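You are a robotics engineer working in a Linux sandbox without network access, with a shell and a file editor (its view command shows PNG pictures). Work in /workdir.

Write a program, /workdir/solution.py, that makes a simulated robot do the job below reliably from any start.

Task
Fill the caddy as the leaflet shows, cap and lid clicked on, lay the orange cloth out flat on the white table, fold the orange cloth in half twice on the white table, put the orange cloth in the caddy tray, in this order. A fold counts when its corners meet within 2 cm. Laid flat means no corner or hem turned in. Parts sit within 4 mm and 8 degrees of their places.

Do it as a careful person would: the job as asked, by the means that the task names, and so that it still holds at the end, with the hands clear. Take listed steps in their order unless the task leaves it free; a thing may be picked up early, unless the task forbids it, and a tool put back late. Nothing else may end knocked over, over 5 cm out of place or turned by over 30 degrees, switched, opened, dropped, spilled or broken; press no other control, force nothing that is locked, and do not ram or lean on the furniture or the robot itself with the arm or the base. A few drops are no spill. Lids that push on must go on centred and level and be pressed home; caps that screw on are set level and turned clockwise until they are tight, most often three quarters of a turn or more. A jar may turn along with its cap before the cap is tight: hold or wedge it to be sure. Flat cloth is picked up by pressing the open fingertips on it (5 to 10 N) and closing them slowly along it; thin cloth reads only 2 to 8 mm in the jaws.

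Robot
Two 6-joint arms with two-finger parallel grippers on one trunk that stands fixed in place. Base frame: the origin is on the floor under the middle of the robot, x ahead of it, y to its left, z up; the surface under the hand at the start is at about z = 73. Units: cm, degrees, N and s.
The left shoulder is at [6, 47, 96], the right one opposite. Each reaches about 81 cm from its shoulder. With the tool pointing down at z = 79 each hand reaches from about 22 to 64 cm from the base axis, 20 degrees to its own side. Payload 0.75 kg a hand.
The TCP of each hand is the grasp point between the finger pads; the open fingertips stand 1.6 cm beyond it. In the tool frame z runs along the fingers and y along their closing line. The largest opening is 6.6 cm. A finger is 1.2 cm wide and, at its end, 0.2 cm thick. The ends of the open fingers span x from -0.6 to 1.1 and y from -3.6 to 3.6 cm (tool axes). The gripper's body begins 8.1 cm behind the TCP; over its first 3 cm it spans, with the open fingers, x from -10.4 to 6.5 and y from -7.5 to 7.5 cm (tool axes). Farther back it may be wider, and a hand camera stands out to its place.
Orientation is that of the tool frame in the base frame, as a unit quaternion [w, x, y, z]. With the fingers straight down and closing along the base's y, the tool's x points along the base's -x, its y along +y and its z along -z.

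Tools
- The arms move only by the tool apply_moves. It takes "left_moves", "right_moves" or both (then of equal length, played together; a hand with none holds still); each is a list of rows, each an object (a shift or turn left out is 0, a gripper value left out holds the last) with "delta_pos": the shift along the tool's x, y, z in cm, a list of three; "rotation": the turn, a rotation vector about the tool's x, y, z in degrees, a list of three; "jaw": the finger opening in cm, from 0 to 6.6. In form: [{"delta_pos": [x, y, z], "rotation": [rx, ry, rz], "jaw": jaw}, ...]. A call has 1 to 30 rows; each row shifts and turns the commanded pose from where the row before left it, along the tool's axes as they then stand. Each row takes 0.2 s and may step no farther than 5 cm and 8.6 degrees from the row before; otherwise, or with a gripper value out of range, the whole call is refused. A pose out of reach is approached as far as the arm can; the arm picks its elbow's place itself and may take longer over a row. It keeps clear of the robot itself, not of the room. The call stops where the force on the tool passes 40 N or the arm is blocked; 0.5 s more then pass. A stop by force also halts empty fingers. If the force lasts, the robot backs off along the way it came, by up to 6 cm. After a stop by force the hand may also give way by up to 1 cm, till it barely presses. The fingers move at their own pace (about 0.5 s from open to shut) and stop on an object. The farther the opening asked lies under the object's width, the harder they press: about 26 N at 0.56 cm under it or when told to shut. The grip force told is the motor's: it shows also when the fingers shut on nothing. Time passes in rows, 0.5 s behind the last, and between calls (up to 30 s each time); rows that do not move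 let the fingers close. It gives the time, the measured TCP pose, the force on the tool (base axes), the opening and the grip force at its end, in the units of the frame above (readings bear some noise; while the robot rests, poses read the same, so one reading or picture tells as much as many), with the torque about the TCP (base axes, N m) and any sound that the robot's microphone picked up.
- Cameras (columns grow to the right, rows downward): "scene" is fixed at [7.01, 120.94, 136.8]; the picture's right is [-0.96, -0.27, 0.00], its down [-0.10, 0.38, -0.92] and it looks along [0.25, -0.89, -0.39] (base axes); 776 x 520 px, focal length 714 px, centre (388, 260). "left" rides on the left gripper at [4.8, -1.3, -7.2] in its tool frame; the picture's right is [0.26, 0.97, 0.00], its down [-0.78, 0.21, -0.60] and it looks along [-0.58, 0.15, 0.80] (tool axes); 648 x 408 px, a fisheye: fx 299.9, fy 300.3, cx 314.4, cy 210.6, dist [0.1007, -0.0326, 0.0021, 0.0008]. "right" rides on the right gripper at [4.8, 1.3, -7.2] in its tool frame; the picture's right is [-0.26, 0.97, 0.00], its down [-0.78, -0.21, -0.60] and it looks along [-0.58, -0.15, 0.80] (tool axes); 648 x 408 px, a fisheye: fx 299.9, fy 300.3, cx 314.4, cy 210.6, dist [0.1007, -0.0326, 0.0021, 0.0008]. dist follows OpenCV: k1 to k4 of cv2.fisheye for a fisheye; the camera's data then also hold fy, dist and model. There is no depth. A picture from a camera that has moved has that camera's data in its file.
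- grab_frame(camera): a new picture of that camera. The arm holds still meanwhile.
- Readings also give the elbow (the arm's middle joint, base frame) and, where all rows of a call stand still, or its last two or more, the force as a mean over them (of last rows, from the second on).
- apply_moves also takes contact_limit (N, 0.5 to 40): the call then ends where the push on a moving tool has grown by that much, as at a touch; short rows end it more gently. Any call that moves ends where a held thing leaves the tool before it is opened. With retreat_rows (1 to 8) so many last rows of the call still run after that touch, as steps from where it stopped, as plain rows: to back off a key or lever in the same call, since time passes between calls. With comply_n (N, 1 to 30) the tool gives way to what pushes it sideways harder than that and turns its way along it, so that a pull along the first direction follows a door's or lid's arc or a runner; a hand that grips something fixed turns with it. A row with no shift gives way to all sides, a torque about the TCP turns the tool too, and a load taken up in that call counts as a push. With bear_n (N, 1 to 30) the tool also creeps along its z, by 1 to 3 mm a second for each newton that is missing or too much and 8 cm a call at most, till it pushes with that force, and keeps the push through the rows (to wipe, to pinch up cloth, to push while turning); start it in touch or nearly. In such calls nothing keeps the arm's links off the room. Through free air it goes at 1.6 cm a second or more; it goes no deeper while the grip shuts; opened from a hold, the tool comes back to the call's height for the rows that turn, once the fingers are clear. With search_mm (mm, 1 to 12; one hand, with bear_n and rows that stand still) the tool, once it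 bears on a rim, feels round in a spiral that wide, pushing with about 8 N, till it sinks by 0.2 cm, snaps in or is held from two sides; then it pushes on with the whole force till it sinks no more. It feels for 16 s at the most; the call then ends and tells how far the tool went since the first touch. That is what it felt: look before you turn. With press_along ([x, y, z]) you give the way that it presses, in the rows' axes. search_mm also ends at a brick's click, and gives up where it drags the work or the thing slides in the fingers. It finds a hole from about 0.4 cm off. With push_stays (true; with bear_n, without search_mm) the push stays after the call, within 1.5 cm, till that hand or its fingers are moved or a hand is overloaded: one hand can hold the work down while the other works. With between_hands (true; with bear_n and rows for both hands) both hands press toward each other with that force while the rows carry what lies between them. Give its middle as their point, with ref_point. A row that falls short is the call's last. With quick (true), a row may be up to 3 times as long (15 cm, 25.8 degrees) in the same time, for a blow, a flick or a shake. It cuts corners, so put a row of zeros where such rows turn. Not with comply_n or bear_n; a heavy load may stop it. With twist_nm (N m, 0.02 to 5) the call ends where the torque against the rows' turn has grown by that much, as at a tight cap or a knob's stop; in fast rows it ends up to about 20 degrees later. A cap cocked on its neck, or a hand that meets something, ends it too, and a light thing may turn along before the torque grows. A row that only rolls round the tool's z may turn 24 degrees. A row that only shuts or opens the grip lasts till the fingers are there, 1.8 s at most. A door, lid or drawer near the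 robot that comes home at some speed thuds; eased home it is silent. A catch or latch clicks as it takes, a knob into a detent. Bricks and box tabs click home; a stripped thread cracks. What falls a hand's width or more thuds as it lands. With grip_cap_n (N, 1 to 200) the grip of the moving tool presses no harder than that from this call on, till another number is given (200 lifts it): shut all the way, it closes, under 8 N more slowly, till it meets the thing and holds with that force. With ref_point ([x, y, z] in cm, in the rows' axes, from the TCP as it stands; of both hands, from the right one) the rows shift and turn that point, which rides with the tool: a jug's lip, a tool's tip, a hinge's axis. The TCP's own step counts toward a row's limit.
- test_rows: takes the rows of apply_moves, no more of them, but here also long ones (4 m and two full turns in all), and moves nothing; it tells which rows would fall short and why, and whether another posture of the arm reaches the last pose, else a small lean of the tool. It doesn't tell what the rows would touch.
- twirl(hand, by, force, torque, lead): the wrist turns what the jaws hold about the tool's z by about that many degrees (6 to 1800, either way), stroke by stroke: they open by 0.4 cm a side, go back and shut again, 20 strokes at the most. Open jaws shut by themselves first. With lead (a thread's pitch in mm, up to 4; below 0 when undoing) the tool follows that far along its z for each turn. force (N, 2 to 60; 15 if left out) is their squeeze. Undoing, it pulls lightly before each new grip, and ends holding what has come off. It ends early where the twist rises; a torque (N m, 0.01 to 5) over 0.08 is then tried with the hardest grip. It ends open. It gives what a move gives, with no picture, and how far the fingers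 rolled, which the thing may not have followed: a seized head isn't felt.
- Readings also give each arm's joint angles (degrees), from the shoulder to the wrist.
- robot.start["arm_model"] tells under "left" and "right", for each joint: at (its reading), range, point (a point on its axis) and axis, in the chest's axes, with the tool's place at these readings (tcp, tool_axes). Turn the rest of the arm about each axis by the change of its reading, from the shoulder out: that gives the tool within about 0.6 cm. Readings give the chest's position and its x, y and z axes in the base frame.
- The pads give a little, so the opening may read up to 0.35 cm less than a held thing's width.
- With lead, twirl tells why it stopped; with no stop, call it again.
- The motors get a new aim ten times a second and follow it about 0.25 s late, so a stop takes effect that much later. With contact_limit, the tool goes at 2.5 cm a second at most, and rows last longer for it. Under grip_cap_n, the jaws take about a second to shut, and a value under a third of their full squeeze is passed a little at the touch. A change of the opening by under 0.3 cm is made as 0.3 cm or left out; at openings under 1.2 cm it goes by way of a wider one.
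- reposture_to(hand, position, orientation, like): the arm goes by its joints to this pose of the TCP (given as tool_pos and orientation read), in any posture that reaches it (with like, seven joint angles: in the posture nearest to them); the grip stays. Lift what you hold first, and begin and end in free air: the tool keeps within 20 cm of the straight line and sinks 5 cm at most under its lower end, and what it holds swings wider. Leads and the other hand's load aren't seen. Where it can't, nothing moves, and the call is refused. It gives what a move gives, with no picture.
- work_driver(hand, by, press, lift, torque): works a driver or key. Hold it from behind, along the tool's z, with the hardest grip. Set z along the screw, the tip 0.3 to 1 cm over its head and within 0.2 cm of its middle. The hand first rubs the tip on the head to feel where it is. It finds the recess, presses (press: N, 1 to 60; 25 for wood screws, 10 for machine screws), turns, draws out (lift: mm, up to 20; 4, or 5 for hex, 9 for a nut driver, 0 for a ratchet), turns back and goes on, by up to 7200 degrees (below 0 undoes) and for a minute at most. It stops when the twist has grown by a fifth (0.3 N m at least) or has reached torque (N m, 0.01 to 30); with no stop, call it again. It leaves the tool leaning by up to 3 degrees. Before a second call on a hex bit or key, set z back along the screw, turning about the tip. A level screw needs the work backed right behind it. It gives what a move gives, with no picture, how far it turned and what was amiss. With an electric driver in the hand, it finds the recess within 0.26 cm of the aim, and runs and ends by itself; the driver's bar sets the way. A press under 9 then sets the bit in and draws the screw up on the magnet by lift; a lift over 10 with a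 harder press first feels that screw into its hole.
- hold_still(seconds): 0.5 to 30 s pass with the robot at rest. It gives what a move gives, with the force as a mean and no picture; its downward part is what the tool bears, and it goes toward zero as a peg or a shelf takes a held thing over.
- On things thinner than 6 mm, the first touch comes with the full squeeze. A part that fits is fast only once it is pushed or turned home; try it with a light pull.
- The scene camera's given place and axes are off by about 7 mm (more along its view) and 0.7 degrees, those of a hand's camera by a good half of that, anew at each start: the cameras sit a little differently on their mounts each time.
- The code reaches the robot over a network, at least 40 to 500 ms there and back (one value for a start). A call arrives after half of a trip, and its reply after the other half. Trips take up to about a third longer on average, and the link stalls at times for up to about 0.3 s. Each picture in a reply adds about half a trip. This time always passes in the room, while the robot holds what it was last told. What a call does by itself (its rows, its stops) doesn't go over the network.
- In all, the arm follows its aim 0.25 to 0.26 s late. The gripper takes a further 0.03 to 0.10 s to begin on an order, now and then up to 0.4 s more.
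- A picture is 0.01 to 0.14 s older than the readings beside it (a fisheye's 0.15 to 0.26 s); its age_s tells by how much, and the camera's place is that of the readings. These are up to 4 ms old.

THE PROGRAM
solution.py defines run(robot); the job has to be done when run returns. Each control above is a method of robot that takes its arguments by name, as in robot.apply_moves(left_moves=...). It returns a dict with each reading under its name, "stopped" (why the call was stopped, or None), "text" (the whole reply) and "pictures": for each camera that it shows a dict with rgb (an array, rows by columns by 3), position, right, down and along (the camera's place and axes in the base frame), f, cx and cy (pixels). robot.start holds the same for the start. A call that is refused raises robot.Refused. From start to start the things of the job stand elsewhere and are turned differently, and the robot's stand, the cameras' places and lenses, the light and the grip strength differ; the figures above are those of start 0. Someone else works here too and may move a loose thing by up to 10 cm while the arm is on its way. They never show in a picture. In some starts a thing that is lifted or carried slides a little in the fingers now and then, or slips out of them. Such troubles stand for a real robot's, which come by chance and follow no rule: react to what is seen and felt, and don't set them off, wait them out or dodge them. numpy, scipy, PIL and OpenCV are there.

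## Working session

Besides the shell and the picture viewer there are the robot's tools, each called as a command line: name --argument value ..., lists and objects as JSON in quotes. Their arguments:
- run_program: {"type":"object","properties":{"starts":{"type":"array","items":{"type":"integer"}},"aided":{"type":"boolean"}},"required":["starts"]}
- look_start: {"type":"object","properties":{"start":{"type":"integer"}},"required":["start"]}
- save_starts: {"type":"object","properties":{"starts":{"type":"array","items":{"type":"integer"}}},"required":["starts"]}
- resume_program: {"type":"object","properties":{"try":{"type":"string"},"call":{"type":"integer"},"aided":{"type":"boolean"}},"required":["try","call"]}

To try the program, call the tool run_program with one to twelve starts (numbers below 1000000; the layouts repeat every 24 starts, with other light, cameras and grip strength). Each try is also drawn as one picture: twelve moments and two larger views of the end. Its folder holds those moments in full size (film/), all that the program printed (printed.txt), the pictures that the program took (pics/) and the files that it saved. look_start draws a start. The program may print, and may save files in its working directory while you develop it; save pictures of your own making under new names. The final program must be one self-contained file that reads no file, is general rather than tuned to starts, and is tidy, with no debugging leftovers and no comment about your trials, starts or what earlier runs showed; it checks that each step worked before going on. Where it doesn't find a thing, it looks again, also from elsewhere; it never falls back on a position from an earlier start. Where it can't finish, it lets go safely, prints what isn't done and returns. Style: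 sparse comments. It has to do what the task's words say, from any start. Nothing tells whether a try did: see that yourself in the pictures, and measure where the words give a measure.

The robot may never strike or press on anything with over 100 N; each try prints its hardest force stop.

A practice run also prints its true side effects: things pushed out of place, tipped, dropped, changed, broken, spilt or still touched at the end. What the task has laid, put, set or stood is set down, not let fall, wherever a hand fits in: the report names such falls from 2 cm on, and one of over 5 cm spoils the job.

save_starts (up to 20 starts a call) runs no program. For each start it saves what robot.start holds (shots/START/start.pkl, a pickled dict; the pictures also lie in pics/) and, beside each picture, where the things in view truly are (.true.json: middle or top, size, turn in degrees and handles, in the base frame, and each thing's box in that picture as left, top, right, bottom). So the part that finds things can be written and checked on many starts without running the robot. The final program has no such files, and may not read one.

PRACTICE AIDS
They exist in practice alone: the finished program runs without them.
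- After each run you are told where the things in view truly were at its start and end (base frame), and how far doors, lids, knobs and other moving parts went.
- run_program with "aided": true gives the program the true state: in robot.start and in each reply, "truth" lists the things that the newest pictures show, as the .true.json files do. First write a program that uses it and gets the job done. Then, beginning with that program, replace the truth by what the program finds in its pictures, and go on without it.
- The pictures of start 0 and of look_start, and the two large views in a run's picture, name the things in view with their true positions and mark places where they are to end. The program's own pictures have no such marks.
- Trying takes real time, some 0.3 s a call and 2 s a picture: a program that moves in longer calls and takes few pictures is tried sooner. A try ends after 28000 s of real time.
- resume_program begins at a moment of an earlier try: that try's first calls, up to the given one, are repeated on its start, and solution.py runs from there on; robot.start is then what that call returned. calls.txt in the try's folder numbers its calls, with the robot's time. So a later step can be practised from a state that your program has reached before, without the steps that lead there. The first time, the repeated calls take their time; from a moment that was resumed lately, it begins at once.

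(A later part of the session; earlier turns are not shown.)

View /workdir/tmp/m.png

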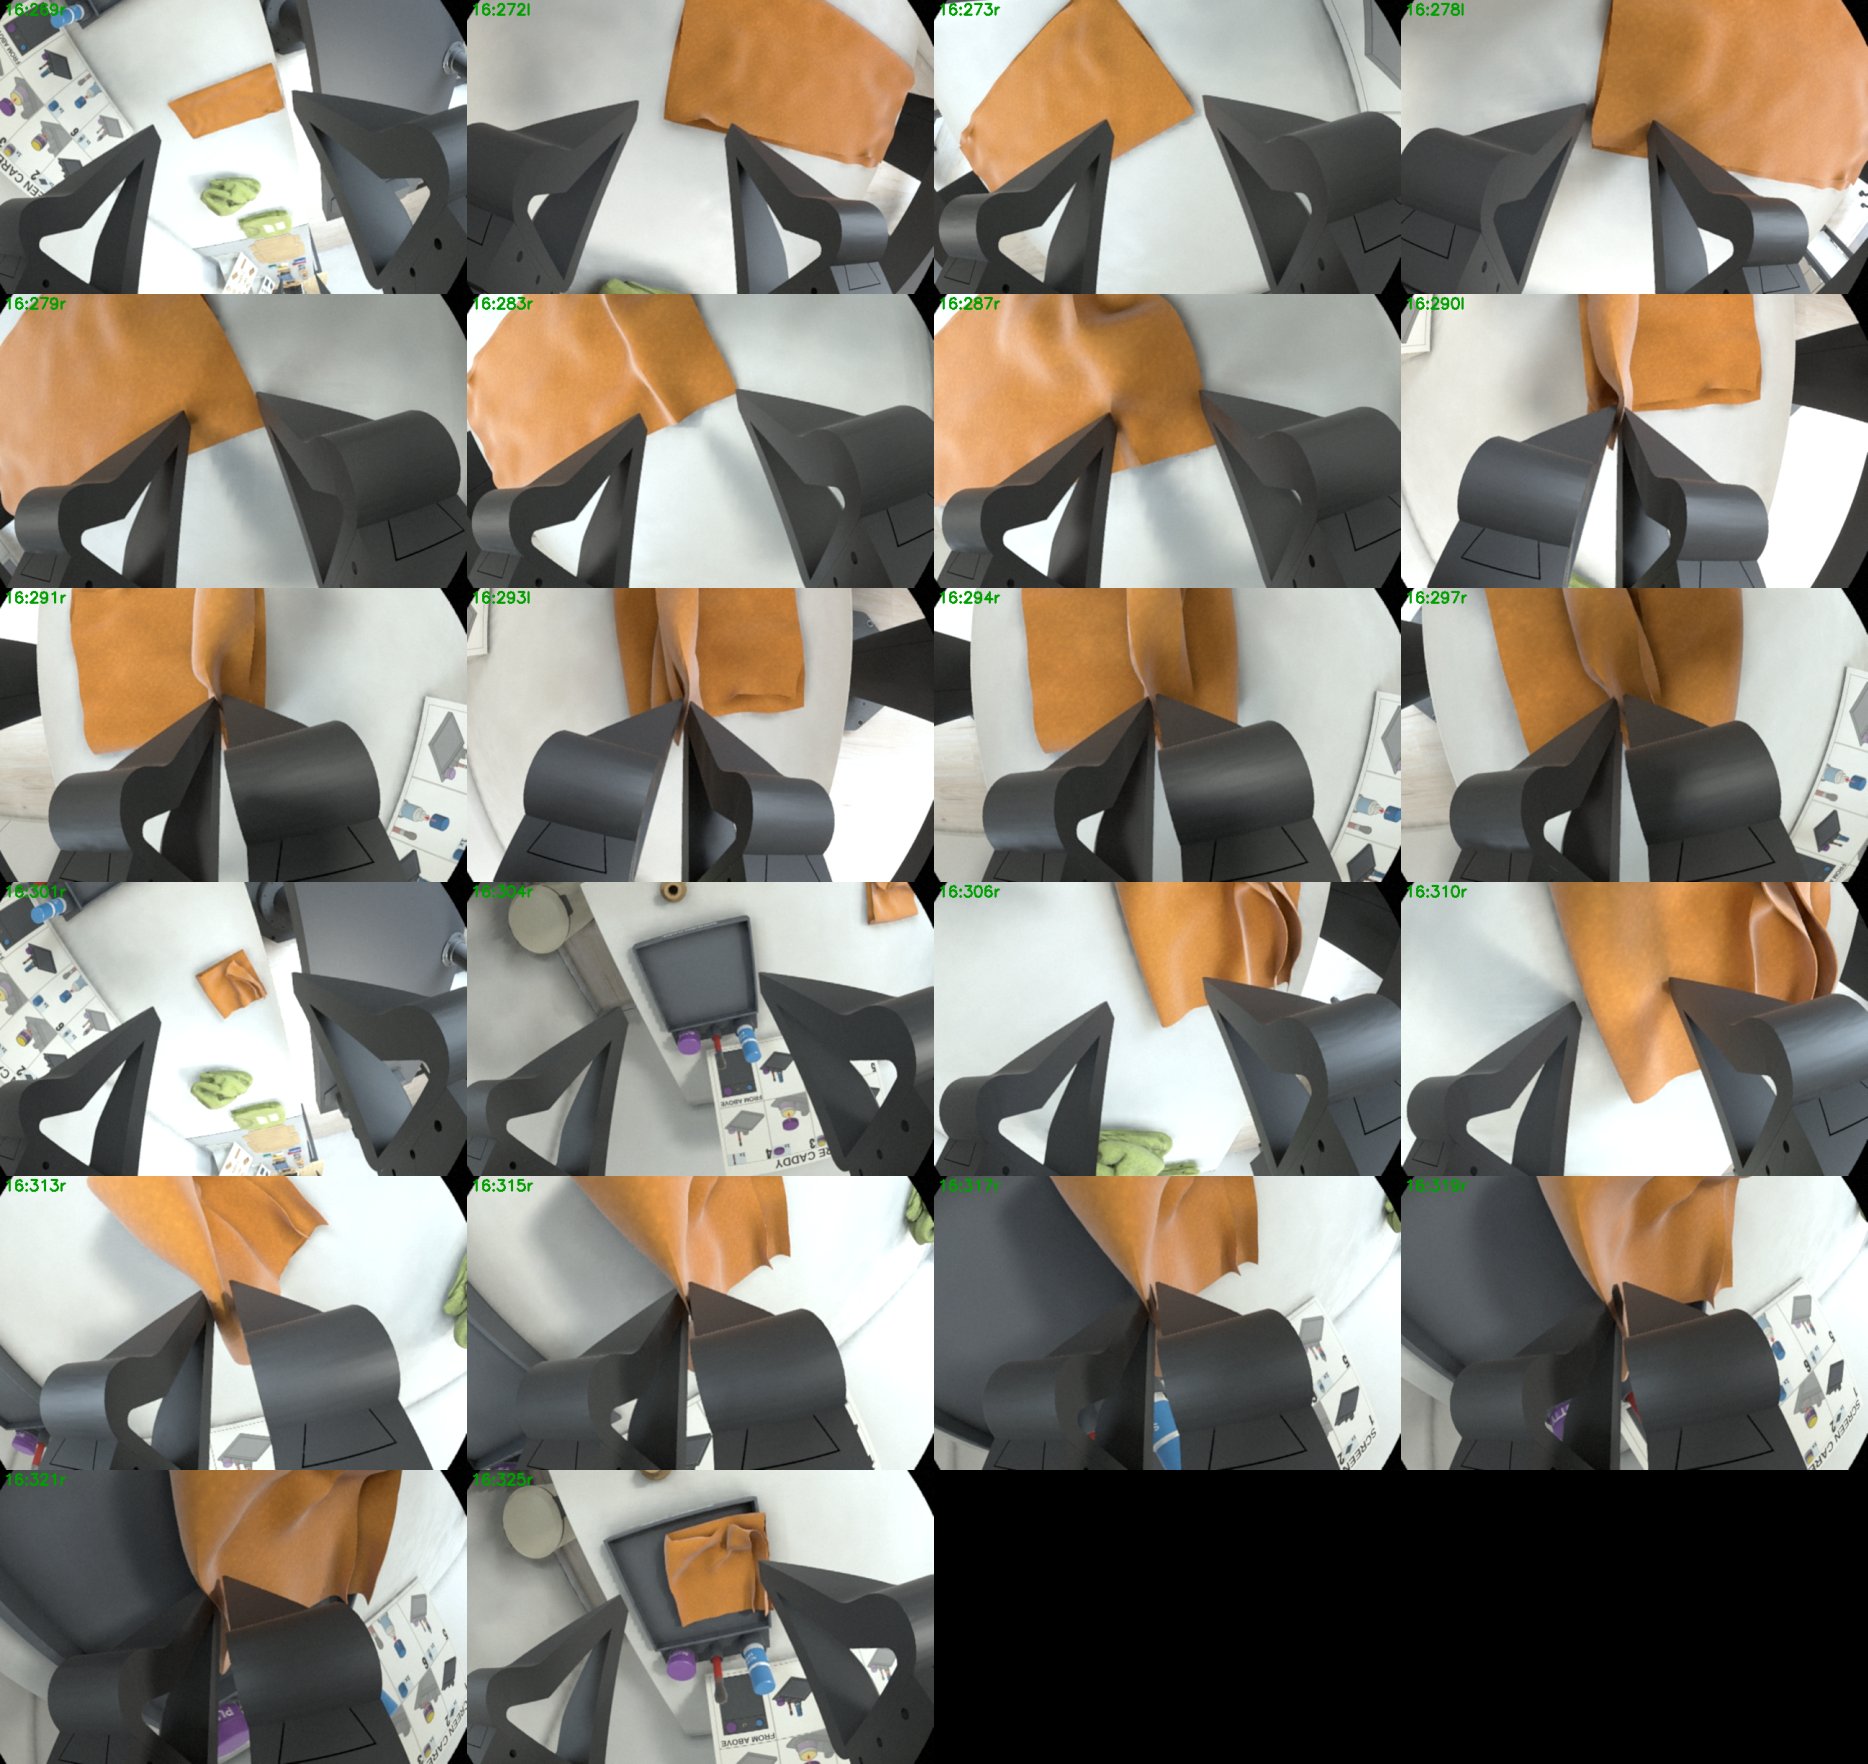

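```bash
cd /workdir && cat tmp/fh.py && python tmp/fh.py 037_start16 274 289; cat runs/036_start16/notes.txt | head -8; cat exp/h2.py
```

```text
from dev import *
# fh.py run state lo hi : fingertip heights by the calibrated readings
def arms_of(path):
    st=pickle.load(open(path,'rb')); A={}
    for s in ('left','right'):
        a=object.__new__(Arm); vars(a).update(st['arms'][s]); A[s]=a
    return A
def ends(a):
    q=a.now; R=axes(q)
    return q,[q[:3]+R@vec(x,s*a.gap/2,1.66) for s in (-1,1) for x in (-0.16,0.83)]
if __name__=='__main__':
    run='runs/'+sys.argv[1]; A=arms_of(sorted(glob.glob(run+'/state*.pkl'))[0]); lo,hi=map(int,sys.argv[2:4])
    for n,name,kw,r,t in log(run):
        if lo<=n<=hi and 'left_tool_pos' in r:
            for s,a in A.items():
                if s+'_moves' in kw and (len(sys.argv)<5 or 'bear_n' in kw):
                    a.read(r); q,E=ends(a); R=axes(q); y=R[:,1]
                    print(n,s[0],'bear' if 'bear_n' in kw else '    ','gap %.2f'%a.gap,'tip',a.tip.round(2),'yaw %.0f'%q[3],'ydir',y[:2].round(1),'y rises %.1f'%np.degrees(np.arcsin(y[2])),'pitch %.1f'%np.degrees(np.arcsin(R[2,0])),'F',a.force.round(),'T',r[s+'_ft_torque'])
274 l      gap 3.37 tip [50.31  6.64 75.09] yaw 91 ydir [-1. -0.] y rises 4.8 pitch 12.1 F [-6.  7.  2.] T [-0.03, -0.03, -0.05]
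274 r      gap 3.41 tip [50.63 -3.97 76.68] yaw -99 ydir [ 1.  -0.1] y rises -4.5 pitch 16.1 F [-7. -4.  2.] T [-0.02, 0.0, -0.03]
275 l      gap 3.12 tip [50.63  6.64 73.31] yaw 91 ydir [-1. -0.] y rises 4.5 pitch 11.6 F [-14.  13.  17.] T [0.06, -0.15, 0.19]
275 r      gap 3.41 tip [50.61 -4.01 74.76] yaw -98 ydir [ 1.  -0.1] y rises -5.4 pitch 16.7 F [-7. -5.  2.] T [-0.02, 0.0, 0.01]
276 l bear gap 3.15 tip [50.63  6.63 73.31] yaw 91 ydir [-1. -0.] y rises 4.5 pitch 11.6 F [-10.   9.  14.] T [0.11, -0.12, 0.1]
277 r bear gap 3.37 tip [51.14 -3.64 73.8 ] yaw -98 ydir [ 1.  -0.1] y rises -4.3 pitch 17.8 F [-5. -3.  9.] T [-0.06, -0.08, -0.06]
280 l bear gap 0.24 tip [49.73  6.3  73.31] yaw 92 ydir [-1. -0.] y rises 6.2 pitch 13.9 F [ 7. -3. 14.] T [0.09, 0.12, 0.03]
280 r bear gap 0.00 tip [50.45 -3.46 73.69] yaw -99 ydir [ 1.  -0.1] y rises -6.7 pitch 19.5 F [ 0. -2. 14.] T [0.04, -0.14, 0.0]
281 r      gap 2.00 tip [49.31 -3.4  73.8 ] yaw -98 ydir [ 1.  -0.1] y rises -7.8 pitch 18.7 F [6. 4. 6.] T [0.03, -0.14, 0.03]
282 r      gap 4.51 tip [50.05 -4.05 76.4 ] yaw -99 ydir [ 1.  -0.1] y rises -5.9 pitch 15.1 F [-0. -0. -2.] T [0.07, -0.01, 0.03]
284 r      gap 4.20 tip [50.44 -2.49 74.74] yaw -90 ydir [1. 0.] y rises -1.9 pitch 20.4 F [-2. -1.  2.] T [-0.05, 0.03, 0.01]
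285 r      gap 4.18 tip [50.23 -1.99 73.81] yaw -88 ydir [1. 0.] y rises -1.9 pitch 21.9 F [-6. -5.  8.] T [0.04, -0.14, -0.1]
286 r bear gap 4.18 tip [50.61 -1.69 73.78] yaw -88 ydir [1. 0.] y rises -1.1 pitch 22.5 F [-4. -3. 13.] T [-0.02, -0.17, -0.08]
288 r bear gap 0.26 tip [49.68 -1.86 73.77] yaw -89 ydir [1. 0.] y rises -5.4 pitch 23.9 F [ 7.  5. 16.] T [-0.01, 0.0, 0.02]
289 l      gap 0.24 tip [37.28  6.68 81.91] yaw 74 ydir [-0.9  0.2] y rises -16.5 pitch 16.0 F [ 4. -6. -1.] T [0.0, 0.03, -0.02]
289 r      gap 0.26 tip [37.85 -2.69 80.69] yaw -71 ydir [0.9 0.3] y rises 16.7 pitch 16.3 F [ 2.  6. -2.] T [-0.03, 0.09, -0.1]
260 SURVEY 7 area 0.5 open 0.50 [ 24.5 -10.5  73.1  25.3  -9.9  73.8  29.1  15.7  73.4  29.2  16.2  73.2] [ 0.5  1.2 25.9 26.4 26.6 27.1] 
260    box 28.26 x 13.54 fill 0.962 | 
264    slide0 [33.2  2.5 73.2] [-9.6 10.5 -1.6] | 
266    slide1 [38.7 -0.4 73.3] [-104.    -2.6  -14.1] | 
269 SURVEY 8 area 0.5 open 0.50 [24.7  7.7 73.1 25.4  7.  73.9 51.   7.9 73.4 51.6  8.  73.1] [ 0.7  1.3 25.6 26.2 26.3 26.9] 
269    box 27.64 x 13.71 fill 0.969 | 
280   Hem l 0 corner [51.9  8.1] off [-1.  -0.4  0.3] yaw 91 skew 0 pitch -12 op 3.45 depth 2.8 inset 1.73 level 0.09 GAP 0.26
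280   Hem r 0 corner [52.9 -5.1] off [-1.   0.9  0.8] yaw -99 skew -10 pitch -16 op 3.4 depth 3.45 inset 1.54 level 0.59 GAP 0.26


def resumed(robot, path):
    c, st = restore(robot, path)
    w = Watched(c); vars(w).update(st['work']); w.im = None
    return c, w


def trial(w, hem, **par):
    vars(hem).update(par); arm = hem.arm; robot = w.cell.robot
    if not w.plan([hem]): return note('no plan')
    before = cloth(robot)[0]
    w.hover([hem]); hem.follow(Sheet(*w.views, [arm.look()], level=TABLE + 0.3), 3.0 if hem.inset < 3 else 0)
    if hem.inset > 3: hem.follow = lambda *a: None
    w.plan([hem]); w.close([hem], 0); w.note_grasp(hem, 0)
    arm.look(); note('   par', par, 'shut', (cloth(robot)[0] - before).round(1).ravel())
    q = arm.now
    arm.go(raised(arm.aim, 4) + np.r_[0.7 * hem.inward, 0, 0, 0, 0], step=1.5, rest=1); arm.look()
    note('   up %.2f' % arm.gap, arm.tip.round(1), cloth(robot)[0].ravel())
    arm.creep(raised(q, 0.8), 1.2, False); w.let_go([hem], -hem.inward)


def run(robot):
    robot = Logged(robot)
    try:
        c, w = resumed(robot, '/workdir/runs/033_start16/state258.pkl'); w.LIMIT = 99
        sheet = w.survey()
        w.slide(sheet.middle, -10, vec(42, 3), -80)
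        c.park(c.right)
        for k, par in enumerate(PARS):
            sheet = w.survey(); c.park(c.right); nr, nl, fr, fl = box_of(sheet); u = unit(nl - fl); v = unit(fr - fl)
            args = [(fl, v, u, 1.7), (nl, v, -u, 1.7), (fl, u, v, 9), (fl, u, v, 18)][k]
            trial(w, Hem(c.left, sheet, *args[:3], layers=2, inset=args[3]), **par)
        w.survey()
    except Exception:
        import traceback; note(traceback.format_exc())

PARS = [dict(PULL=0), dict(PULL=2.5), dict(PULL=0), dict(PULL=2.5)]
```

```bash
cd /workdir && cat exp/scoop.py; ls runs | tr '\n' ' '; for r in runs/01[3-6]*; do echo == $r; cat $r/notes.txt 2>/dev/null | cut -c1-220 | head -30; head -20 $r/printed.txt | cut -c1-220; done
```

```text
def scoop_pose(p, way, yaw, lean, opening):
    rad = math.radians(lean)
    return tip_pose(at(p, TABLE) + opening / 2 * at(math.cos(rad) * way, math.sin(rad)), yaw, lean * way)


def lower_tip(arm):
    return min((arm.tip + s * arm.gap / 2 * arm.R[:, 1] for s in (-1, 1)), key=lambda p: p[2])


def scoop(c, arm, p, way, yaw, lean=25, depth=0.8, opening=3.5, sink=1.0, pics=True):
    q = scoop_pose(p - 1.6 * way, way, yaw, lean, opening)
    arm.go(raised(q, max(8, min(14, arm.aim[2] - q[2]))), raised(q, 4), raised(q, 0.8), jaw=opening, step=4.8)
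    arm.press(5, rest=6)
    finger = lower_tip(arm)
    sheet = Sheet([arm.look()], level=finger[2] + 0.15)
    s = np.arange(0, 6, 0.1); inside = sheet.depth(finger[:2] + s[:, None] * way) > 0
    far = s[inside.argmax()] if inside.any() else 1.6
    lag = (arm.aim - arm.now)[:2] @ way
    arm.go(arm.aim + np.r_[(far + depth + 0.7 - lag) * way, 0.15, 0, 0, 0], step=0.5, rest=1)
    if pics: arm.look()
    tell(c, 'SCOOP %s lean %d op %.1f z %.2f far %.1f slid %.1f dz %.2f F %s' % (arm.side[0], lean, opening, finger[2], far, (lower_tip(arm) - finger)[:2] @ way, (lower_tip(arm) - finger)[2], arm.force.round()))
    n = int(opening / 0.6) + 1; drop = sink * opening / 2 * math.sin(math.radians(lean))
    rows = arm.rows([raised(arm.aim, -drop * (k + 1) / n) for k in range(n)] + [raised(arm.aim, -drop)] * 2)
    c.play({arm: [dict(r, jaw=float(max(0, opening * (1 - (k + 1) / n)))) for k, r in enumerate(rows)]})
    if pics: arm.look()
    tell(c, '   shut')
    return arm.now


def unscoop(c, ways):
    c.go({arm: [arm.aim] for arm in ways}, jaw=1.3, rest=1)
    c.go({arm: [arm.aim + np.r_[-2.5 * way, 0.3, 0, 0, 0], arm.aim + np.r_[-3.5 * way, 3, 0, 0, 0], arm.aim + np.r_[-3.5 * way, 8, 0, 0, 0]] for arm, way in ways.items()}, step=1.5)
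003_start0 004_start0 004_start1 004_start12 005_start2 005_start3 005_start4 005_start5 006_start0 006_start4 007_start0 007_start16 007_start19 007_start3 007_start7 007_start9 008_start0 008_start1 008_start17 008_start9 009_start0 009_start1 009_start10 009_start14 009_start2 009_start3 009_start4 009_start8 009_start9 010_start0 010_start1 010_start10 010_start14 010_start2 010_start3 010_start5 010_start6 010_start7 010_start9 011_start3 012_start7 013_start3 014_start3 015_start3 016_start3 017_start3 018_start3 019_start3 020_start3 021_start3 022_start3 023_start3 024_start3 025_start0 025_start1 025_start12 025_start13 025_start16 025_start19 025_start2 025_start21 025_start22 025_start4 025_start5 025_start7 026_start0 026_start1 026_start21 027_start0 027_start1 028_start0 028_start1 028_start2 029_start0 029_start12 029_start13 029_start16 029_start17 029_start2 029_start5 029_start7 030_start10 030_start13 030_start17 030_start21 030_start3 030_start36 030_start4 030_start6 030_start8 030_start9 031_start3 032_start7 033_start0 033_start16 033_start17 033_start2 033_start21 033_start3 033_start36 033_start4 033_start5 033_start7 033_start8 033_start9 034_start16 035_start16 036_start16 037_start16 == runs/013_start3
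5 interior L [30.4 44.  98.2] 6.56 R [38.8 -2.3 73.2] 6.6 | [35.3 12.4 73.6] [ 36.2 -14.6  73.1] [ 36.8 -13.9  73.3] [35.8 10.1 73.3]
7   jaw 4.5 L [30.4 44.1 98.2] 6.56 R [38.8 -2.2 73.2] 4.49 | [34.8 11.3 73.6] [ 35.5 -13.   73.1] [ 36.1 -12.4  73.2] [35.4  9.1 73.3]
9   jaw 2.5 L [30.4 44.1 98.2] 6.56 R [38.9 -2.1 73.2] 2.47 | [34.3 10.4 73.6] [ 34.8 -11.8  73.1] [ 35.5 -11.3  73.2] [35.1  8.3 73.3]
11   jaw 1.2 L [30.4 44.1 98.2] 6.56 R [38.9 -2.1 73.2] 1.21 | [34.3 10.4 73.6] [ 34.  -10.7  73.1] [ 34.8 -10.4  73.2] [35.   8.2 73.2]
13   jaw 0.0 L [30.4 44.1 98.2] 6.56 R [38.8 -2.1 73.2] 0.24 | [34.4 10.7 73.6] [33.3 -9.9 73.1] [33.9 -9.3 73.2] [35.   8.4 73.2]
15   lifted L [30.4 44.1 98.2] 6.56 R [38.2 -3.  77.9] 0.24 | [33.6  9.  73.7] [32.1 -7.8 73.1] [32.8 -7.3 73.2] [34.1  6.4 73.2]
18   released L [30.4 44.1 98.2] 6.56 R [38.4 -2.8 80.9] 6.56 | [35.1 13.1 73.6] [ 32.7 -10.8  73.1] [ 34.3 -11.7  73.1] [35.4 10.6 73.4]
23 outer finger outside L [30.4 44.1 98.2] 6.56 R [38.9 -9.7 73.1] 6.56 | [35.1 13.1 73.6] [ 32.7 -10.8  73.1] [ 34.2 -11.8  73.1] [35.4 10.6 73.4]
25   jaw 4.5 L [30.4 44.1 98.2] 6.56 R [39.1 -9.5 73.1] 4.52 | [35.2 13.  73.6] [ 33.3 -11.8  73.1] [ 34.8 -12.1  73.6] [35.4 10.5 73.4]
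27   jaw 2.5 L [30.4 44.1 98.2] 6.56 R [39.2 -9.2 73.1] 2.38 | [35.3 12.7 73.6] [ 35.1 -12.1  73.1] [ 35.7 -11.4  75.3] [35.5 10.2 73.3]
28 STOP stopped in row 2 (right hand): the held thing left the tool; the commanded pose is now the
29   jaw 1.2 L [30.4 44.1 98.2] 6.56 R [39.1 -9.1 73.2] 1.09 | [35.3 12.4 73.7] [ 35.4 -11.2  74.9] [ 35.8 -10.5  76.4] [35.5 10.1 73.3]
31   jaw 0.0 L [30.4 44.1 98.2] 6.56 R [39.5 -8.7 73.2] 0.24 | [35.1 12.2 73.7] [ 36.2 -11.2  75. ] [ 35.8 -10.1  76.1] [35.1  9.8 73.3]
33   lifted L [30.4 44.1 98.2] 6.56 R [38.6 -9.9 78.4] 0.24 | [34.6 10.3 73.7] [ 35.2 -12.3  80.4] [ 34.9 -11.   81.6] [34.7  7.9 73.3]
36   released L [30.4 44.1 98.2] 6.56 R [38.7 -9.8 81.3] 6.6 | [34.7 10.  73.6] [ 35.5 -15.9  73.1] [ 33.8 -13.5  74.5] [34.7  7.7 73.3]
40 scoop L [40.3 10.3 73.5] 3.94 R [ 30.9 -44.   98.4] 6.6 | [34.7 10.  73.6] [ 35.5 -15.9  73.1] [ 33.8 -13.5  74.5] [34.7  7.7 73.3]
42   slid L [40.9  9.2 73.5] 3.96 R [ 30.9 -44.   98.3] 6.6 | [34.7 10.  73.6] [ 35.5 -15.9  73.1] [ 33.8 -13.5  74.5] [34.7  7.7 73.3]
44   slid L [41.   7.8 73.5] 3.96 R [ 30.8 -44.   98.3] 6.6 | [34.7 10.  73.6] [ 35.5 -15.9  73.1] [ 33.8 -13.5  74.5] [34.7  7.7 73.3]
46   slid L [41.   6.3 73.6] 3.96 R [ 30.8 -44.   98.3] 6.6 | [34.9 10.2 73.1] [ 35.5 -15.9  73.1] [ 33.8 -13.5  74.5] [34.8  7.7 73.2]
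48   shut L [40.3  5.5 73.5] 0.2 R [ 30.8 -44.   98.3] 6.6 | [35.2  9.8 73.5] [ 35.5 -16.1  73.1] [ 33.8 -13.7  74.4] [34.9  7.3 73.5]
50   lifted L [40.2  5.5 79.4] 0.2 R [ 30.8 -44.   98.3] 6.6 | [37.5 10.6 77.7] [ 34.5 -14.8  73.1] [ 33.5 -12.5  74.5] [36.2  8.9 77.7]
spine 45.93
61 across spine L [30.3 43.4 98.5] 3.01 R [44.2 -6.  73.2] 5.02 | [34.9 11.9 73.1] [ 34.5 -14.8  73.1] [ 33.5 -12.4  74.4] [34.7 10.2 73.2]
63   jaw 3.0 L [30.2 43.4 98.5] 3.01 R [44.3 -5.9 73.2] 3.01 | [34.7 11.6 73.1] [ 35.1 -14.7  73.1] [ 34.3 -12.2  74.4] [34.6  9.8 73.2]
65   jaw 1.2 L [30.2 43.4 98.5] 3.01 R [44.6 -5.9 73.2] 1.09 | [34.7 11.2 73.1] [ 35.7 -14.9  73.1] [ 35.3 -12.5  74.1] [34.7  9.4 73.2]
67   jaw 0.0 L [30.2 43.4 98.5] 3.01 R [44.6 -6.  73.2] 0.83 | [34.7 11.2 73.1] [ 35.7 -14.9  73.1] [ 35.4 -12.5  74.1] [34.7  9.3 73.2]
69   lifted L [30.2 43.4 98.5] 3.01 R [43.9 -6.8 78.1] 0.8 | [36.2 10.6 73.1] [ 35.6 -16.1  73.1] [ 35.4 -14.1  73.3] [36.   8.8 73.2]
72   released L [30.2 43.4 98.5] 3.01 R [43.8 -6.9 80.8] 4.96 | [36.3 11.3 73.1] [ 33.6 -15.8  73.1] [ 33.5 -14.1  73.3] [35.9  9.5 73.2]
== runs/014_start3
0 begin L [ 42.1  20.8 111.9] 6.56 R [ 43.4 -20.5 110.7] 6.58 | [61.8 13.8 73.1] [ 62.5 -13.   73.1] [ 37.  -14.8  73.7] [35.6 11.7 73.7]
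5 SCOOP l lean 32 F 4 z 72.31 far 2.5 slid 2.7 L [56.2 11.  73.3] 3.47 R [ 43.4 -20.5 111. ] 6.58 | [61.8 13.8 73.1] [ 62.5 -13.   73.1] [ 37.  -14.8  73.7] [35.6 11.7 73.7]
7    shut L [55.5  9.9 72.9] 0.15 R [ 43.4 -20.5 111. ] 6.58 | [60.5 12.6 73.2] [ 62.5 -13.   73.1] [ 36.9 -14.9  73.7] [35.8 11.7 73.7]
8    lifted L [54.4  8.9 74.7] 0.15 R [ 43.4 -20.6 111.1] 6.58 | [59.3 11.6 74.7] [ 62.5 -12.9  73.1] [ 36.8 -15.   73.7] [35.8 11.7 73.7]
11    released L [54.2 12.6 79.7] 1.45 R [ 43.4 -20.6 111.1] 6.58 | [59.8 13.9 73.1] [ 62.5 -12.9  73.1] [ 36.8 -15.   73.7] [35.9 11.6 73.7]
16 SCOOP l lean 20 F 4 z 72.69 far 1.9 slid 2.5 L [49.8  9.5 73.3] 3.47 R [ 43.4 -20.6 111.2] 6.58 | [59.8 13.8 73.1] [ 62.5 -12.9  73.1] [ 36.8 -15.   73.7] [35.9 11.6 73.7]
18    shut L [49.4  8.9 73.2] 0.15 R [ 43.4 -20.6 111.3] 6.58 | [60.  13.8 73.1] [ 62.5 -12.9  73.1] [ 36.8 -15.   73.7] [36.1 11.7 73.7]
19    lifted L [48.7  8.3 75.1] 0.15 R [ 43.4 -20.6 111.3] 6.58 | [59.9 14.1 73.2] [ 62.5 -12.9  73.1] [ 36.8 -15.1  73.7] [35.9 11.5 73.7]
22    released L [48.2 12.3 80. ] 1.46 R [ 43.4 -20.6 111.3] 6.58 | [60.2 14.  73.1] [ 62.5 -12.9  73.1] [ 36.8 -15.1  73.7] [35.5 11.3 73.7]
27 SCOOP l lean 42 F 4 z 72.71 far 0.5 slid 1.1 L [44.1 10.8 73.3] 3.43 R [ 43.4 -20.6 111.3] 6.58 | [60.2 14.  73.1] [ 62.5 -12.9  73.1] [ 36.8 -15.1  73.7] [35.5 11.3 73.7]
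29    shut L [43.4 10.1 73.1] 0.0 R [ 43.4 -20.6 111.4] 6.58 | [60.2 13.9 73.1] [ 62.5 -12.9  73.1] [ 36.8 -15.1  73.7] [35.6 11.2 73.7]
30    lifted L [43.1  9.4 75.5] 0.0 R [ 43.4 -20.6 111.4] 6.58 | [60.2 14.  73.1] [ 62.5 -12.9  73.1] [ 36.8 -15.1  73.7] [35.5 11.2 73.7]
33    released L [42.8 13.  80.6] 1.5 R [ 43.4 -20.6 111.4] 6.58 | [60.2 14.  73.1] [ 62.5 -12.9  73.1] [ 36.8 -15.1  73.7] [35.5 11.2 73.7]
38 SCOOP r lean 32 F 9 z 72.86 far 2.1 slid 1.5 L [42.8 13.2 80.7] 1.5 R [ 56.6 -12.5  73.8] 3.49 | [60.2 14.  73.1] [ 62.5 -12.9  73.1] [ 36.8 -15.1  73.7] [35.5 11.2 73.7]
40    shut L [42.8 13.2 80.7] 1.5 R [ 55.2 -10.7  73.3] 0.15 | [60.2 14.  73.1] [ 61.  -12.5  73.1] [ 36.9 -15.1  73.9] [35.5 11.2 73.7]
41    lifted L [42.8 13.2 80.7] 1.5 R [53.7 -9.1 74.8] 0.15 | [60.2 14.  73.1] [ 58.4 -11.8  73.1] [ 36.9 -15.1  73.9] [35.5 11.2 73.7]
44    released L [42.8 13.2 80.8] 1.5 R [ 53.2 -12.9  79.5] 1.45 | [60.2 14.  73.1] [ 60.6 -12.8  73.1] [ 37.  -15.2  73.9] [35.5 11.2 73.7]
49 SCOOP r lean 20 F 9 z 72.97 far 0.3 slid 0.7 L [42.8 13.2 80.8] 1.5 R [ 49.3 -11.7  73.6] 3.49 | [60.2 14.  73.1] [ 60.7 -12.8  73.1] [ 37.  -15.2  73.9] [35.5 11.2 73.7]
51    shut L [42.8 13.2 80.9] 1.5 R [ 48.7 -10.9  73.2] 0.14 | [60.2 14.  73.1] [ 60.7 -12.8  73.1] [ 37.6 -15.4  73.8] [35.5 11.2 73.7]
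52    lifted L [42.8 13.2 80.9] 1.5 R [ 48.1 -10.4  75.1] 0.14 | [60.3 14.  73.1] [ 59.9 -12.9  73.1] [ 37.6 -15.4  73.8] [35.5 11.2 73.7]
55    released L [42.8 13.2 80.9] 1.5 R [ 47.5 -14.1  80. ] 1.55 | [60.3 14.  73.1] [ 60.7 -13.   73.1] [ 37.3 -15.3  73.6] [35.5 11.2 73.7]
60 SCOOP r lean 32 F 2 z 73.64 far 0.8 slid 1.9 L [42.8 13.2 80.9] 1.5 R [ 43.6 -11.9  74. ] 3.52 | [60.3 14.  73.1] [ 60.7 -13.   73.1] [ 37.4 -15.3  73.6] [35.5 11.2 73.7]
62    shut L [42.8 13.2 80.9] 1.5 R [ 43.7 -11.8  73.9] 0.0 | [60.3 14.  73.1] [ 60.7 -13.   73.1] [ 37.2 -15.3  73.6] [35.5 11.2 73.7]
63    lifted L [42.8 13.2 81. ] 1.5 R [ 43.5 -11.9  76.1] 0.0 | [60.3 14.  73.1] [ 60.7 -13.   73.1] [ 37.2 -15.3  73.6] [35.5 11.2 73.7]
66    released L [42.8 13.2 81. ] 1.5 R [ 43.1 -15.5  81.1] 1.5 | [60.3 14.  73.1] [ 60.7 -13.   73.1] [ 37.2 -15.3  73.6] [35.5 11.2 73.7]
69 SURVEY 1 area 0.88 open 0.89 [ 60.3  14.   73.1  60.7 -13.   73.1  37.2 -15.3  73.6  35.5  11.2  73.7] flat False stray 1.82
74 SCOOP l lean 32 F 4 z 73.24 far 1.8 slid 2.3 L [37.3  8.6 74.2] 3.5 R [ 44.  -22.9 112.8] 6.6 | [60.3 14.  73.1] [ 60.7 -13.   73.1] [ 37.2 -15.3  73.6] [37.1 10.4 74.6]
76    shut L [38.2  9.2 74.2] 0.14 R [ 44.  -22.9 112.8] 6.6 | [60.3 14.  73.1] [ 60.7 -13.   73.1] [ 36.7 -14.9  73.7] [39.  10.9 75.1]
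81 SCOOP r lean 32 F 4 z 73.22 far 3.8 slid 5.0 L [38.2  9.1 74.2] 0.14 R [ 41.8 -13.1  74.3] 3.5 | [60.4 14.  73.1] [ 60.7 -13.   73.1] [ 40.3 -13.4  74.9] [39.1 10.8 75.1]
83    shut L [38.2  9.1 74.2] 0.14 R [ 41.9 -13.1  74.3] 0.1 | [60.6 14.  73.1] [ 60.7 -13.   73.1] [ 41.5 -13.1  75.8] [39.1 10.8 75. ]
Traceback (most recent call last):
  File "solution.py", line 1470, in run
    w.survey()
    ~~~~~~~~^^
  File "solution.py", line 1345, in survey
    S = super().survey(); robot = self.cell.robot
  File "solution.py", line 939, in survey
    raise Trouble('the cloth was not found')
<run_path>.Trouble: the cloth was not found
== runs/015_start3
6 SCOOP r lean 25 op 3.5 z 72.95 far 1.7 slid 1.4 dz 0.04 F [ -6. -11.  12.] L [30.4 44.1 98.2] 6.56 R [ 42.9 -13.6  73.7] 3.54 | [35.3 12.4 73.6] [ 36.2 -14.9  73.1] [ 36.7 -14.2  73.3] [35.7 10.1 73.3]
8    shut L [30.4 44.1 98.2] 6.56 R [ 42.6 -12.4  73.1] 0.2 | [35.3 12.4 73.5] [ 36.3 -14.3  73.1] [ 36.4 -13.2  73.5] [35.7 10.1 73.3]
9 s 1 z 6 L [30.5 44.1 98.2] 6.56 R [ 41.8 -11.   77.6] 0.17 | [35.4 12.5 73.6] [ 35.5 -14.1  73.1] [ 36.9 -13.5  75.6] [35.8 10.2 73.3]
12 s 4 z 16 L [30.4 44.1 98.2] 6.56 R [42.1 -8.4 87.4] 0.17 | [35.4 12.6 73.6] [ 35.2 -14.2  73.1] [ 39.3 -11.9  84.5] [35.7 10.  73.2]
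13 s 3 z 28 L [30.4 44.1 98.2] 6.56 R [ 42.6  -8.8 100.7] 0.17 | [36.5 -3.8 73.7] [36.8 -9.5 83. ] [ 41.8 -13.7  99.4] [ 38.1 -12.   74.4]
16 s -3 z 28 L [30.4 44.1 98.2] 6.56 R [ 42.7 -14.3  99.9] 0.17 | [36.2 -6.4 73.1] [ 37.1 -23.8  83.2] [ 43.9 -18.4  98.7] [ 40.  -18.6  73.6]
17 s -3 z 25 L [30.4 44.1 98.2] 6.56 R [ 42.5 -14.5  96.9] 0.17 | [36.2 -6.6 73.1] [ 36.7 -18.8  78.4] [ 43.5 -18.3  95.1] [ 38.8 -18.8  73.1]
18 s 0 z 22 L [30.4 44.1 98.2] 6.56 R [ 42.4 -12.   95.2] 0.17 | [36.2 -6.6 73.1] [ 37.5 -15.7  76.3] [ 43.7 -15.7  93.5] [ 38.5 -18.9  73.6]
21 s 4 z 19 L [30.4 44.1 98.2] 6.56 R [42.5 -8.  92.2] 0.15 | [36.2 -6.6 73.1] [ 38.5 -13.8  73.7] [ 44.7 -10.7  90.2] [ 38.3 -19.   73.9]
22 s 9 z 16 L [30.4 44.1 98.2] 6.56 R [42.7 -3.  88.9] 0.15 | [36.2 -6.5 73.1] [ 38.4 -14.4  73.5] [44.6 -6.4 86.8] [ 38.3 -19.   73.7]
25 s 11 z 12 L [30.4 44.1 98.2] 6.56 R [42.1 -0.8 84.5] 0.15 | [36.2 -6.5 73.1] [ 38.4 -15.1  73.5] [43.7 -4.3 82.1] [ 38.3 -19.   73.8]
26 s 8 z 9 L [30.4 44.1 98.2] 6.56 R [42.1 -3.5 80.4] 0.15 | [36.2 -6.5 73.1] [ 38.5 -15.3  73.7] [41.8 -6.4 76.9] [ 38.3 -19.   73.7]
29 s 4 z 5 L [30.4 44.1 98.2] 6.56 R [41.9 -7.5 77.2] 0.15 | [36.2 -6.5 73.1] [ 38.5 -15.4  73.6] [40.8 -7.6 74. ] [ 38.3 -19.   73.7]
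32 near L [30.4 44.1 98.2] 6.56 R [39.3 -7.7 74.8] 0.15 | [36.2 -6.5 73. ] [ 38.4 -15.3  73.5] [40.6 -7.6 73.9] [ 38.3 -19.   73.7]
34 down L [30.4 44.1 98.2] 6.56 R [39.1 -7.9 73.8] 0.15 | [36.2 -6.6 73. ] [ 38.3 -15.4  73.5] [40.7 -7.6 73.8] [ 38.2 -19.   73.7]
37 released L [30.4 44.1 98.2] 6.56 R [ 38.7 -11.8  80.2] 1.26 | [35.8 -9.5 73.1] [ 38.3 -18.4  73.5] [ 40.3 -10.8  73.7] [ 38.3 -21.8  73.8]
44 SURVEY 1 area 0.25 open 0.25 [ 35.8  -9.5  73.1  38.3 -18.4  73.5  40.3 -10.8  73.7  38.3 -21.8  73.8] flat False stray 3.89
== runs/016_start3
0 begin L [ 42.1  20.8 111.9] 6.56 R [ 43.4 -20.5 110.7] 6.58 | [61.8 13.8 73.1] [ 62.5 -13.   73.1] [ 37.  -14.8  73.7] [35.6 11.7 73.7]
5 SCOOP l lean 25 op 3.5 z 72.55 far 1.8 slid 1.7 dz 0.05 F [-5.  9. 10.] L [49.8 11.2 73.3] 3.49 R [ 43.4 -20.5 111. ] 6.58 | [61.8 13.8 73.1] [ 62.5 -13.   73.1] [ 37.  -14.8  73.7] [35.6 11.7 73.7]
7    shut L [49.  10.1 72.5] 0.19 R [ 43.4 -20.6 111. ] 6.58 | [60.5 14.3 73.3] [ 62.5 -13.   73.1] [ 36.9 -15.1  73.7] [35.7 11.4 73.7]
9    lifted L [48.3  9.8 74.7] 0.19 R [ 43.4 -20.6 111. ] 6.58 | [59.8 14.4 73.1] [ 62.6 -12.8  73.1] [ 36.9 -15.4  73.7] [35.1 10.9 73.7]
13    released L [47.9 13.1 79. ] 1.29 R [ 43.4 -20.6 111.2] 6.58 | [60.  14.3 73.1] [ 62.6 -12.8  73.1] [ 36.9 -15.4  73.7] [35.2 10.9 73.7]
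18 SCOOP l lean 15 op 4.0 z 72.87 far 1.9 slid 2.0 dz 0.02 F [-6. 11. 12.] L [43.4  8.9 73.4] 4.05 R [ 43.4 -20.6 111.2] 6.58 | [60.  14.3 73.1] [ 62.6 -12.8  73.1] [ 36.9 -15.4  73.7] [35.2 10.9 73.7]
20    shut L [43.2  8.5 72.8] 0.19 R [ 43.4 -20.6 111.3] 6.58 | [60.1 14.3 73.1] [ 62.6 -12.8  73.1] [ 36.9 -15.4  73.7] [35.2 11.  73.5]
22    lifted L [42.1  8.3 75.1] 0.17 R [ 43.4 -20.6 111.3] 6.58 | [59.2 14.8 73.1] [ 62.7 -12.2  73.1] [ 36.9 -15.7  73.7] [35.  10.8 73.2]
26    released L [42.  11.5 79.4] 1.28 R [ 43.4 -20.6 111.3] 6.58 | [60.  14.7 73.1] [ 62.6 -12.1  73.1] [ 36.6 -15.1  73.9] [34.2 11.4 73.6]
31 SCOOP r lean 25 op 3.5 z 72.93 far 1.8 slid 1.3 dz 0.02 F [-8. -8. 10.] L [42.1 11.4 79.7] 1.28 R [ 55.4 -11.9  73.7] 3.5 | [60.  14.7 73.1] [ 62.6 -12.1  73.1] [ 36.6 -15.1  73.9] [34.2 11.4 73.6]
33    shut L [42.2 11.4 79.8] 1.28 R [ 54.7 -10.6  73. ] 0.0 | [60.  14.8 73.1] [ 61.8 -11.8  73.1] [ 36.7 -15.1  74. ] [34.2 11.4 73.6]
35    lifted L [42.2 11.4 79.8] 1.28 R [ 53.7 -10.5  74.7] 0.0 | [60.  14.8 73.1] [ 62.1 -12.   73.1] [ 36.7 -15.1  73.9] [34.2 11.4 73.6]
39    released L [42.2 11.4 79.9] 1.28 R [ 53.3 -13.3  79. ] 1.29 | [61.2 12.4 73.1] [ 61.6 -14.6  73.1] [ 35.4 -15.4  73.7] [35.  11.  73.7]
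44 SCOOP r lean 15 op 4.0 z 73.01 far 1.0 slid 0.9 dz -0.02 F [ -9. -11.  14.] L [42.3 11.4 80. ] 1.28 R [ 49.1 -12.9  73.5] 4.06 | [61.2 12.4 73.1] [ 61.6 -14.6  73.1] [ 35.4 -15.4  73.7] [35.  11.  73.7]
46    shut L [42.3 11.3 80.1] 1.28 R [ 49.1 -11.9  73. ] 0.15 | [61.1 12.5 73.1] [ 60.9 -14.5  73.1] [ 36.4 -15.6  73.7] [35.  11.  73.7]
48    lifted L [42.3 11.3 80.1] 1.28 R [ 47.9 -11.9  74.9] 0.15 | [61.2 12.4 73.1] [ 59.4 -14.9  73.1] [ 35.8 -15.2  73.7] [35.  11.  73.7]
52    released L [42.3 11.3 80.1] 1.28 R [ 47.8 -14.9  79.4] 1.26 | [61.2 12.4 73.1] [ 60.7 -14.5  73.1] [ 35.8 -15.3  73.5] [35.  11.  73.7]
57 SCOOP r lean 25 op 2.5 z 72.94 far 1.4 slid 1.8 dz 0.02 F [ -7. -15.  18.] L [42.4 11.4 80.2] 1.28 R [ 43.5 -12.9  73.5] 2.52 | [61.2 12.4 73.1] [ 60.7 -14.5  73.1] [ 35.9 -15.2  73.6] [35.  11.  73.7]
59    shut L [42.4 11.4 80.2] 1.28 R [ 43.3 -11.6  73.2] 0.29 | [61.2 12.4 73.1] [ 60.7 -14.5  73.1] [ 36.5 -15.1  73.7] [35.  11.  73.7]
61    lifted L [42.4 11.4 80.2] 1.28 R [ 42.4 -11.3  75.4] 0.19 | [61.2 12.3 73.1] [ 59.5 -15.   73.1] [ 36.3 -14.5  73.8] [35.  11.  73.7]
65    released L [42.4 11.3 80.2] 1.28 R [ 42.1 -14.3  79.7] 1.29 | [61.2 12.3 73.1] [ 60.  -14.9  73.1] [ 35.4 -14.8  73.4] [35.  11.  73.7]
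68 SURVEY 1 area 0.89 open 0.90 [ 61.2  12.3  73.1  60.  -14.9  73.1  35.4 -14.8  73.4  35.   11.   73.7] flat False stray 2.02
PINCH l roll -4 read -3.8 z 73.19 72.95 gap 0.0 left side [ 0.  -2.2] right side [0. 0.]
PINCH l roll 4 read 4.0 z 73.0 72.96 gap 0.0 left side [0.  1.9] right side [0.2 1.1]
PINCH l roll -2 read -1.85 z 73.09 72.93 gap 0.17 left side [0.2 0.6] right side [0.  0.2]
PINCH l roll 2 read 1.82 z 72.99 72.95 gap 0.2 left side [0.3 0.6] right side [0.2 0.9]
PINCH l roll 0 read -0.34 z 73.03 72.93 gap 0.12 left side [0. 0.] right side [ 0.  -0.3]
PINCH r roll -4 read -4.77 z 73.3 73.13 gap 0.0 left side [-0.3 -1.3] right side [-0.1 -1.9]
PINCH r roll 4 read 3.49 z 73.26 73.13 gap 0.0 left side [0. 0.] right side [0.2 1.2]
PINCH r roll -2 read -2.71 z 73.21 73.16 gap 0.12 left side [-0.6  0. ] right side [-0.7 -1.2]
```

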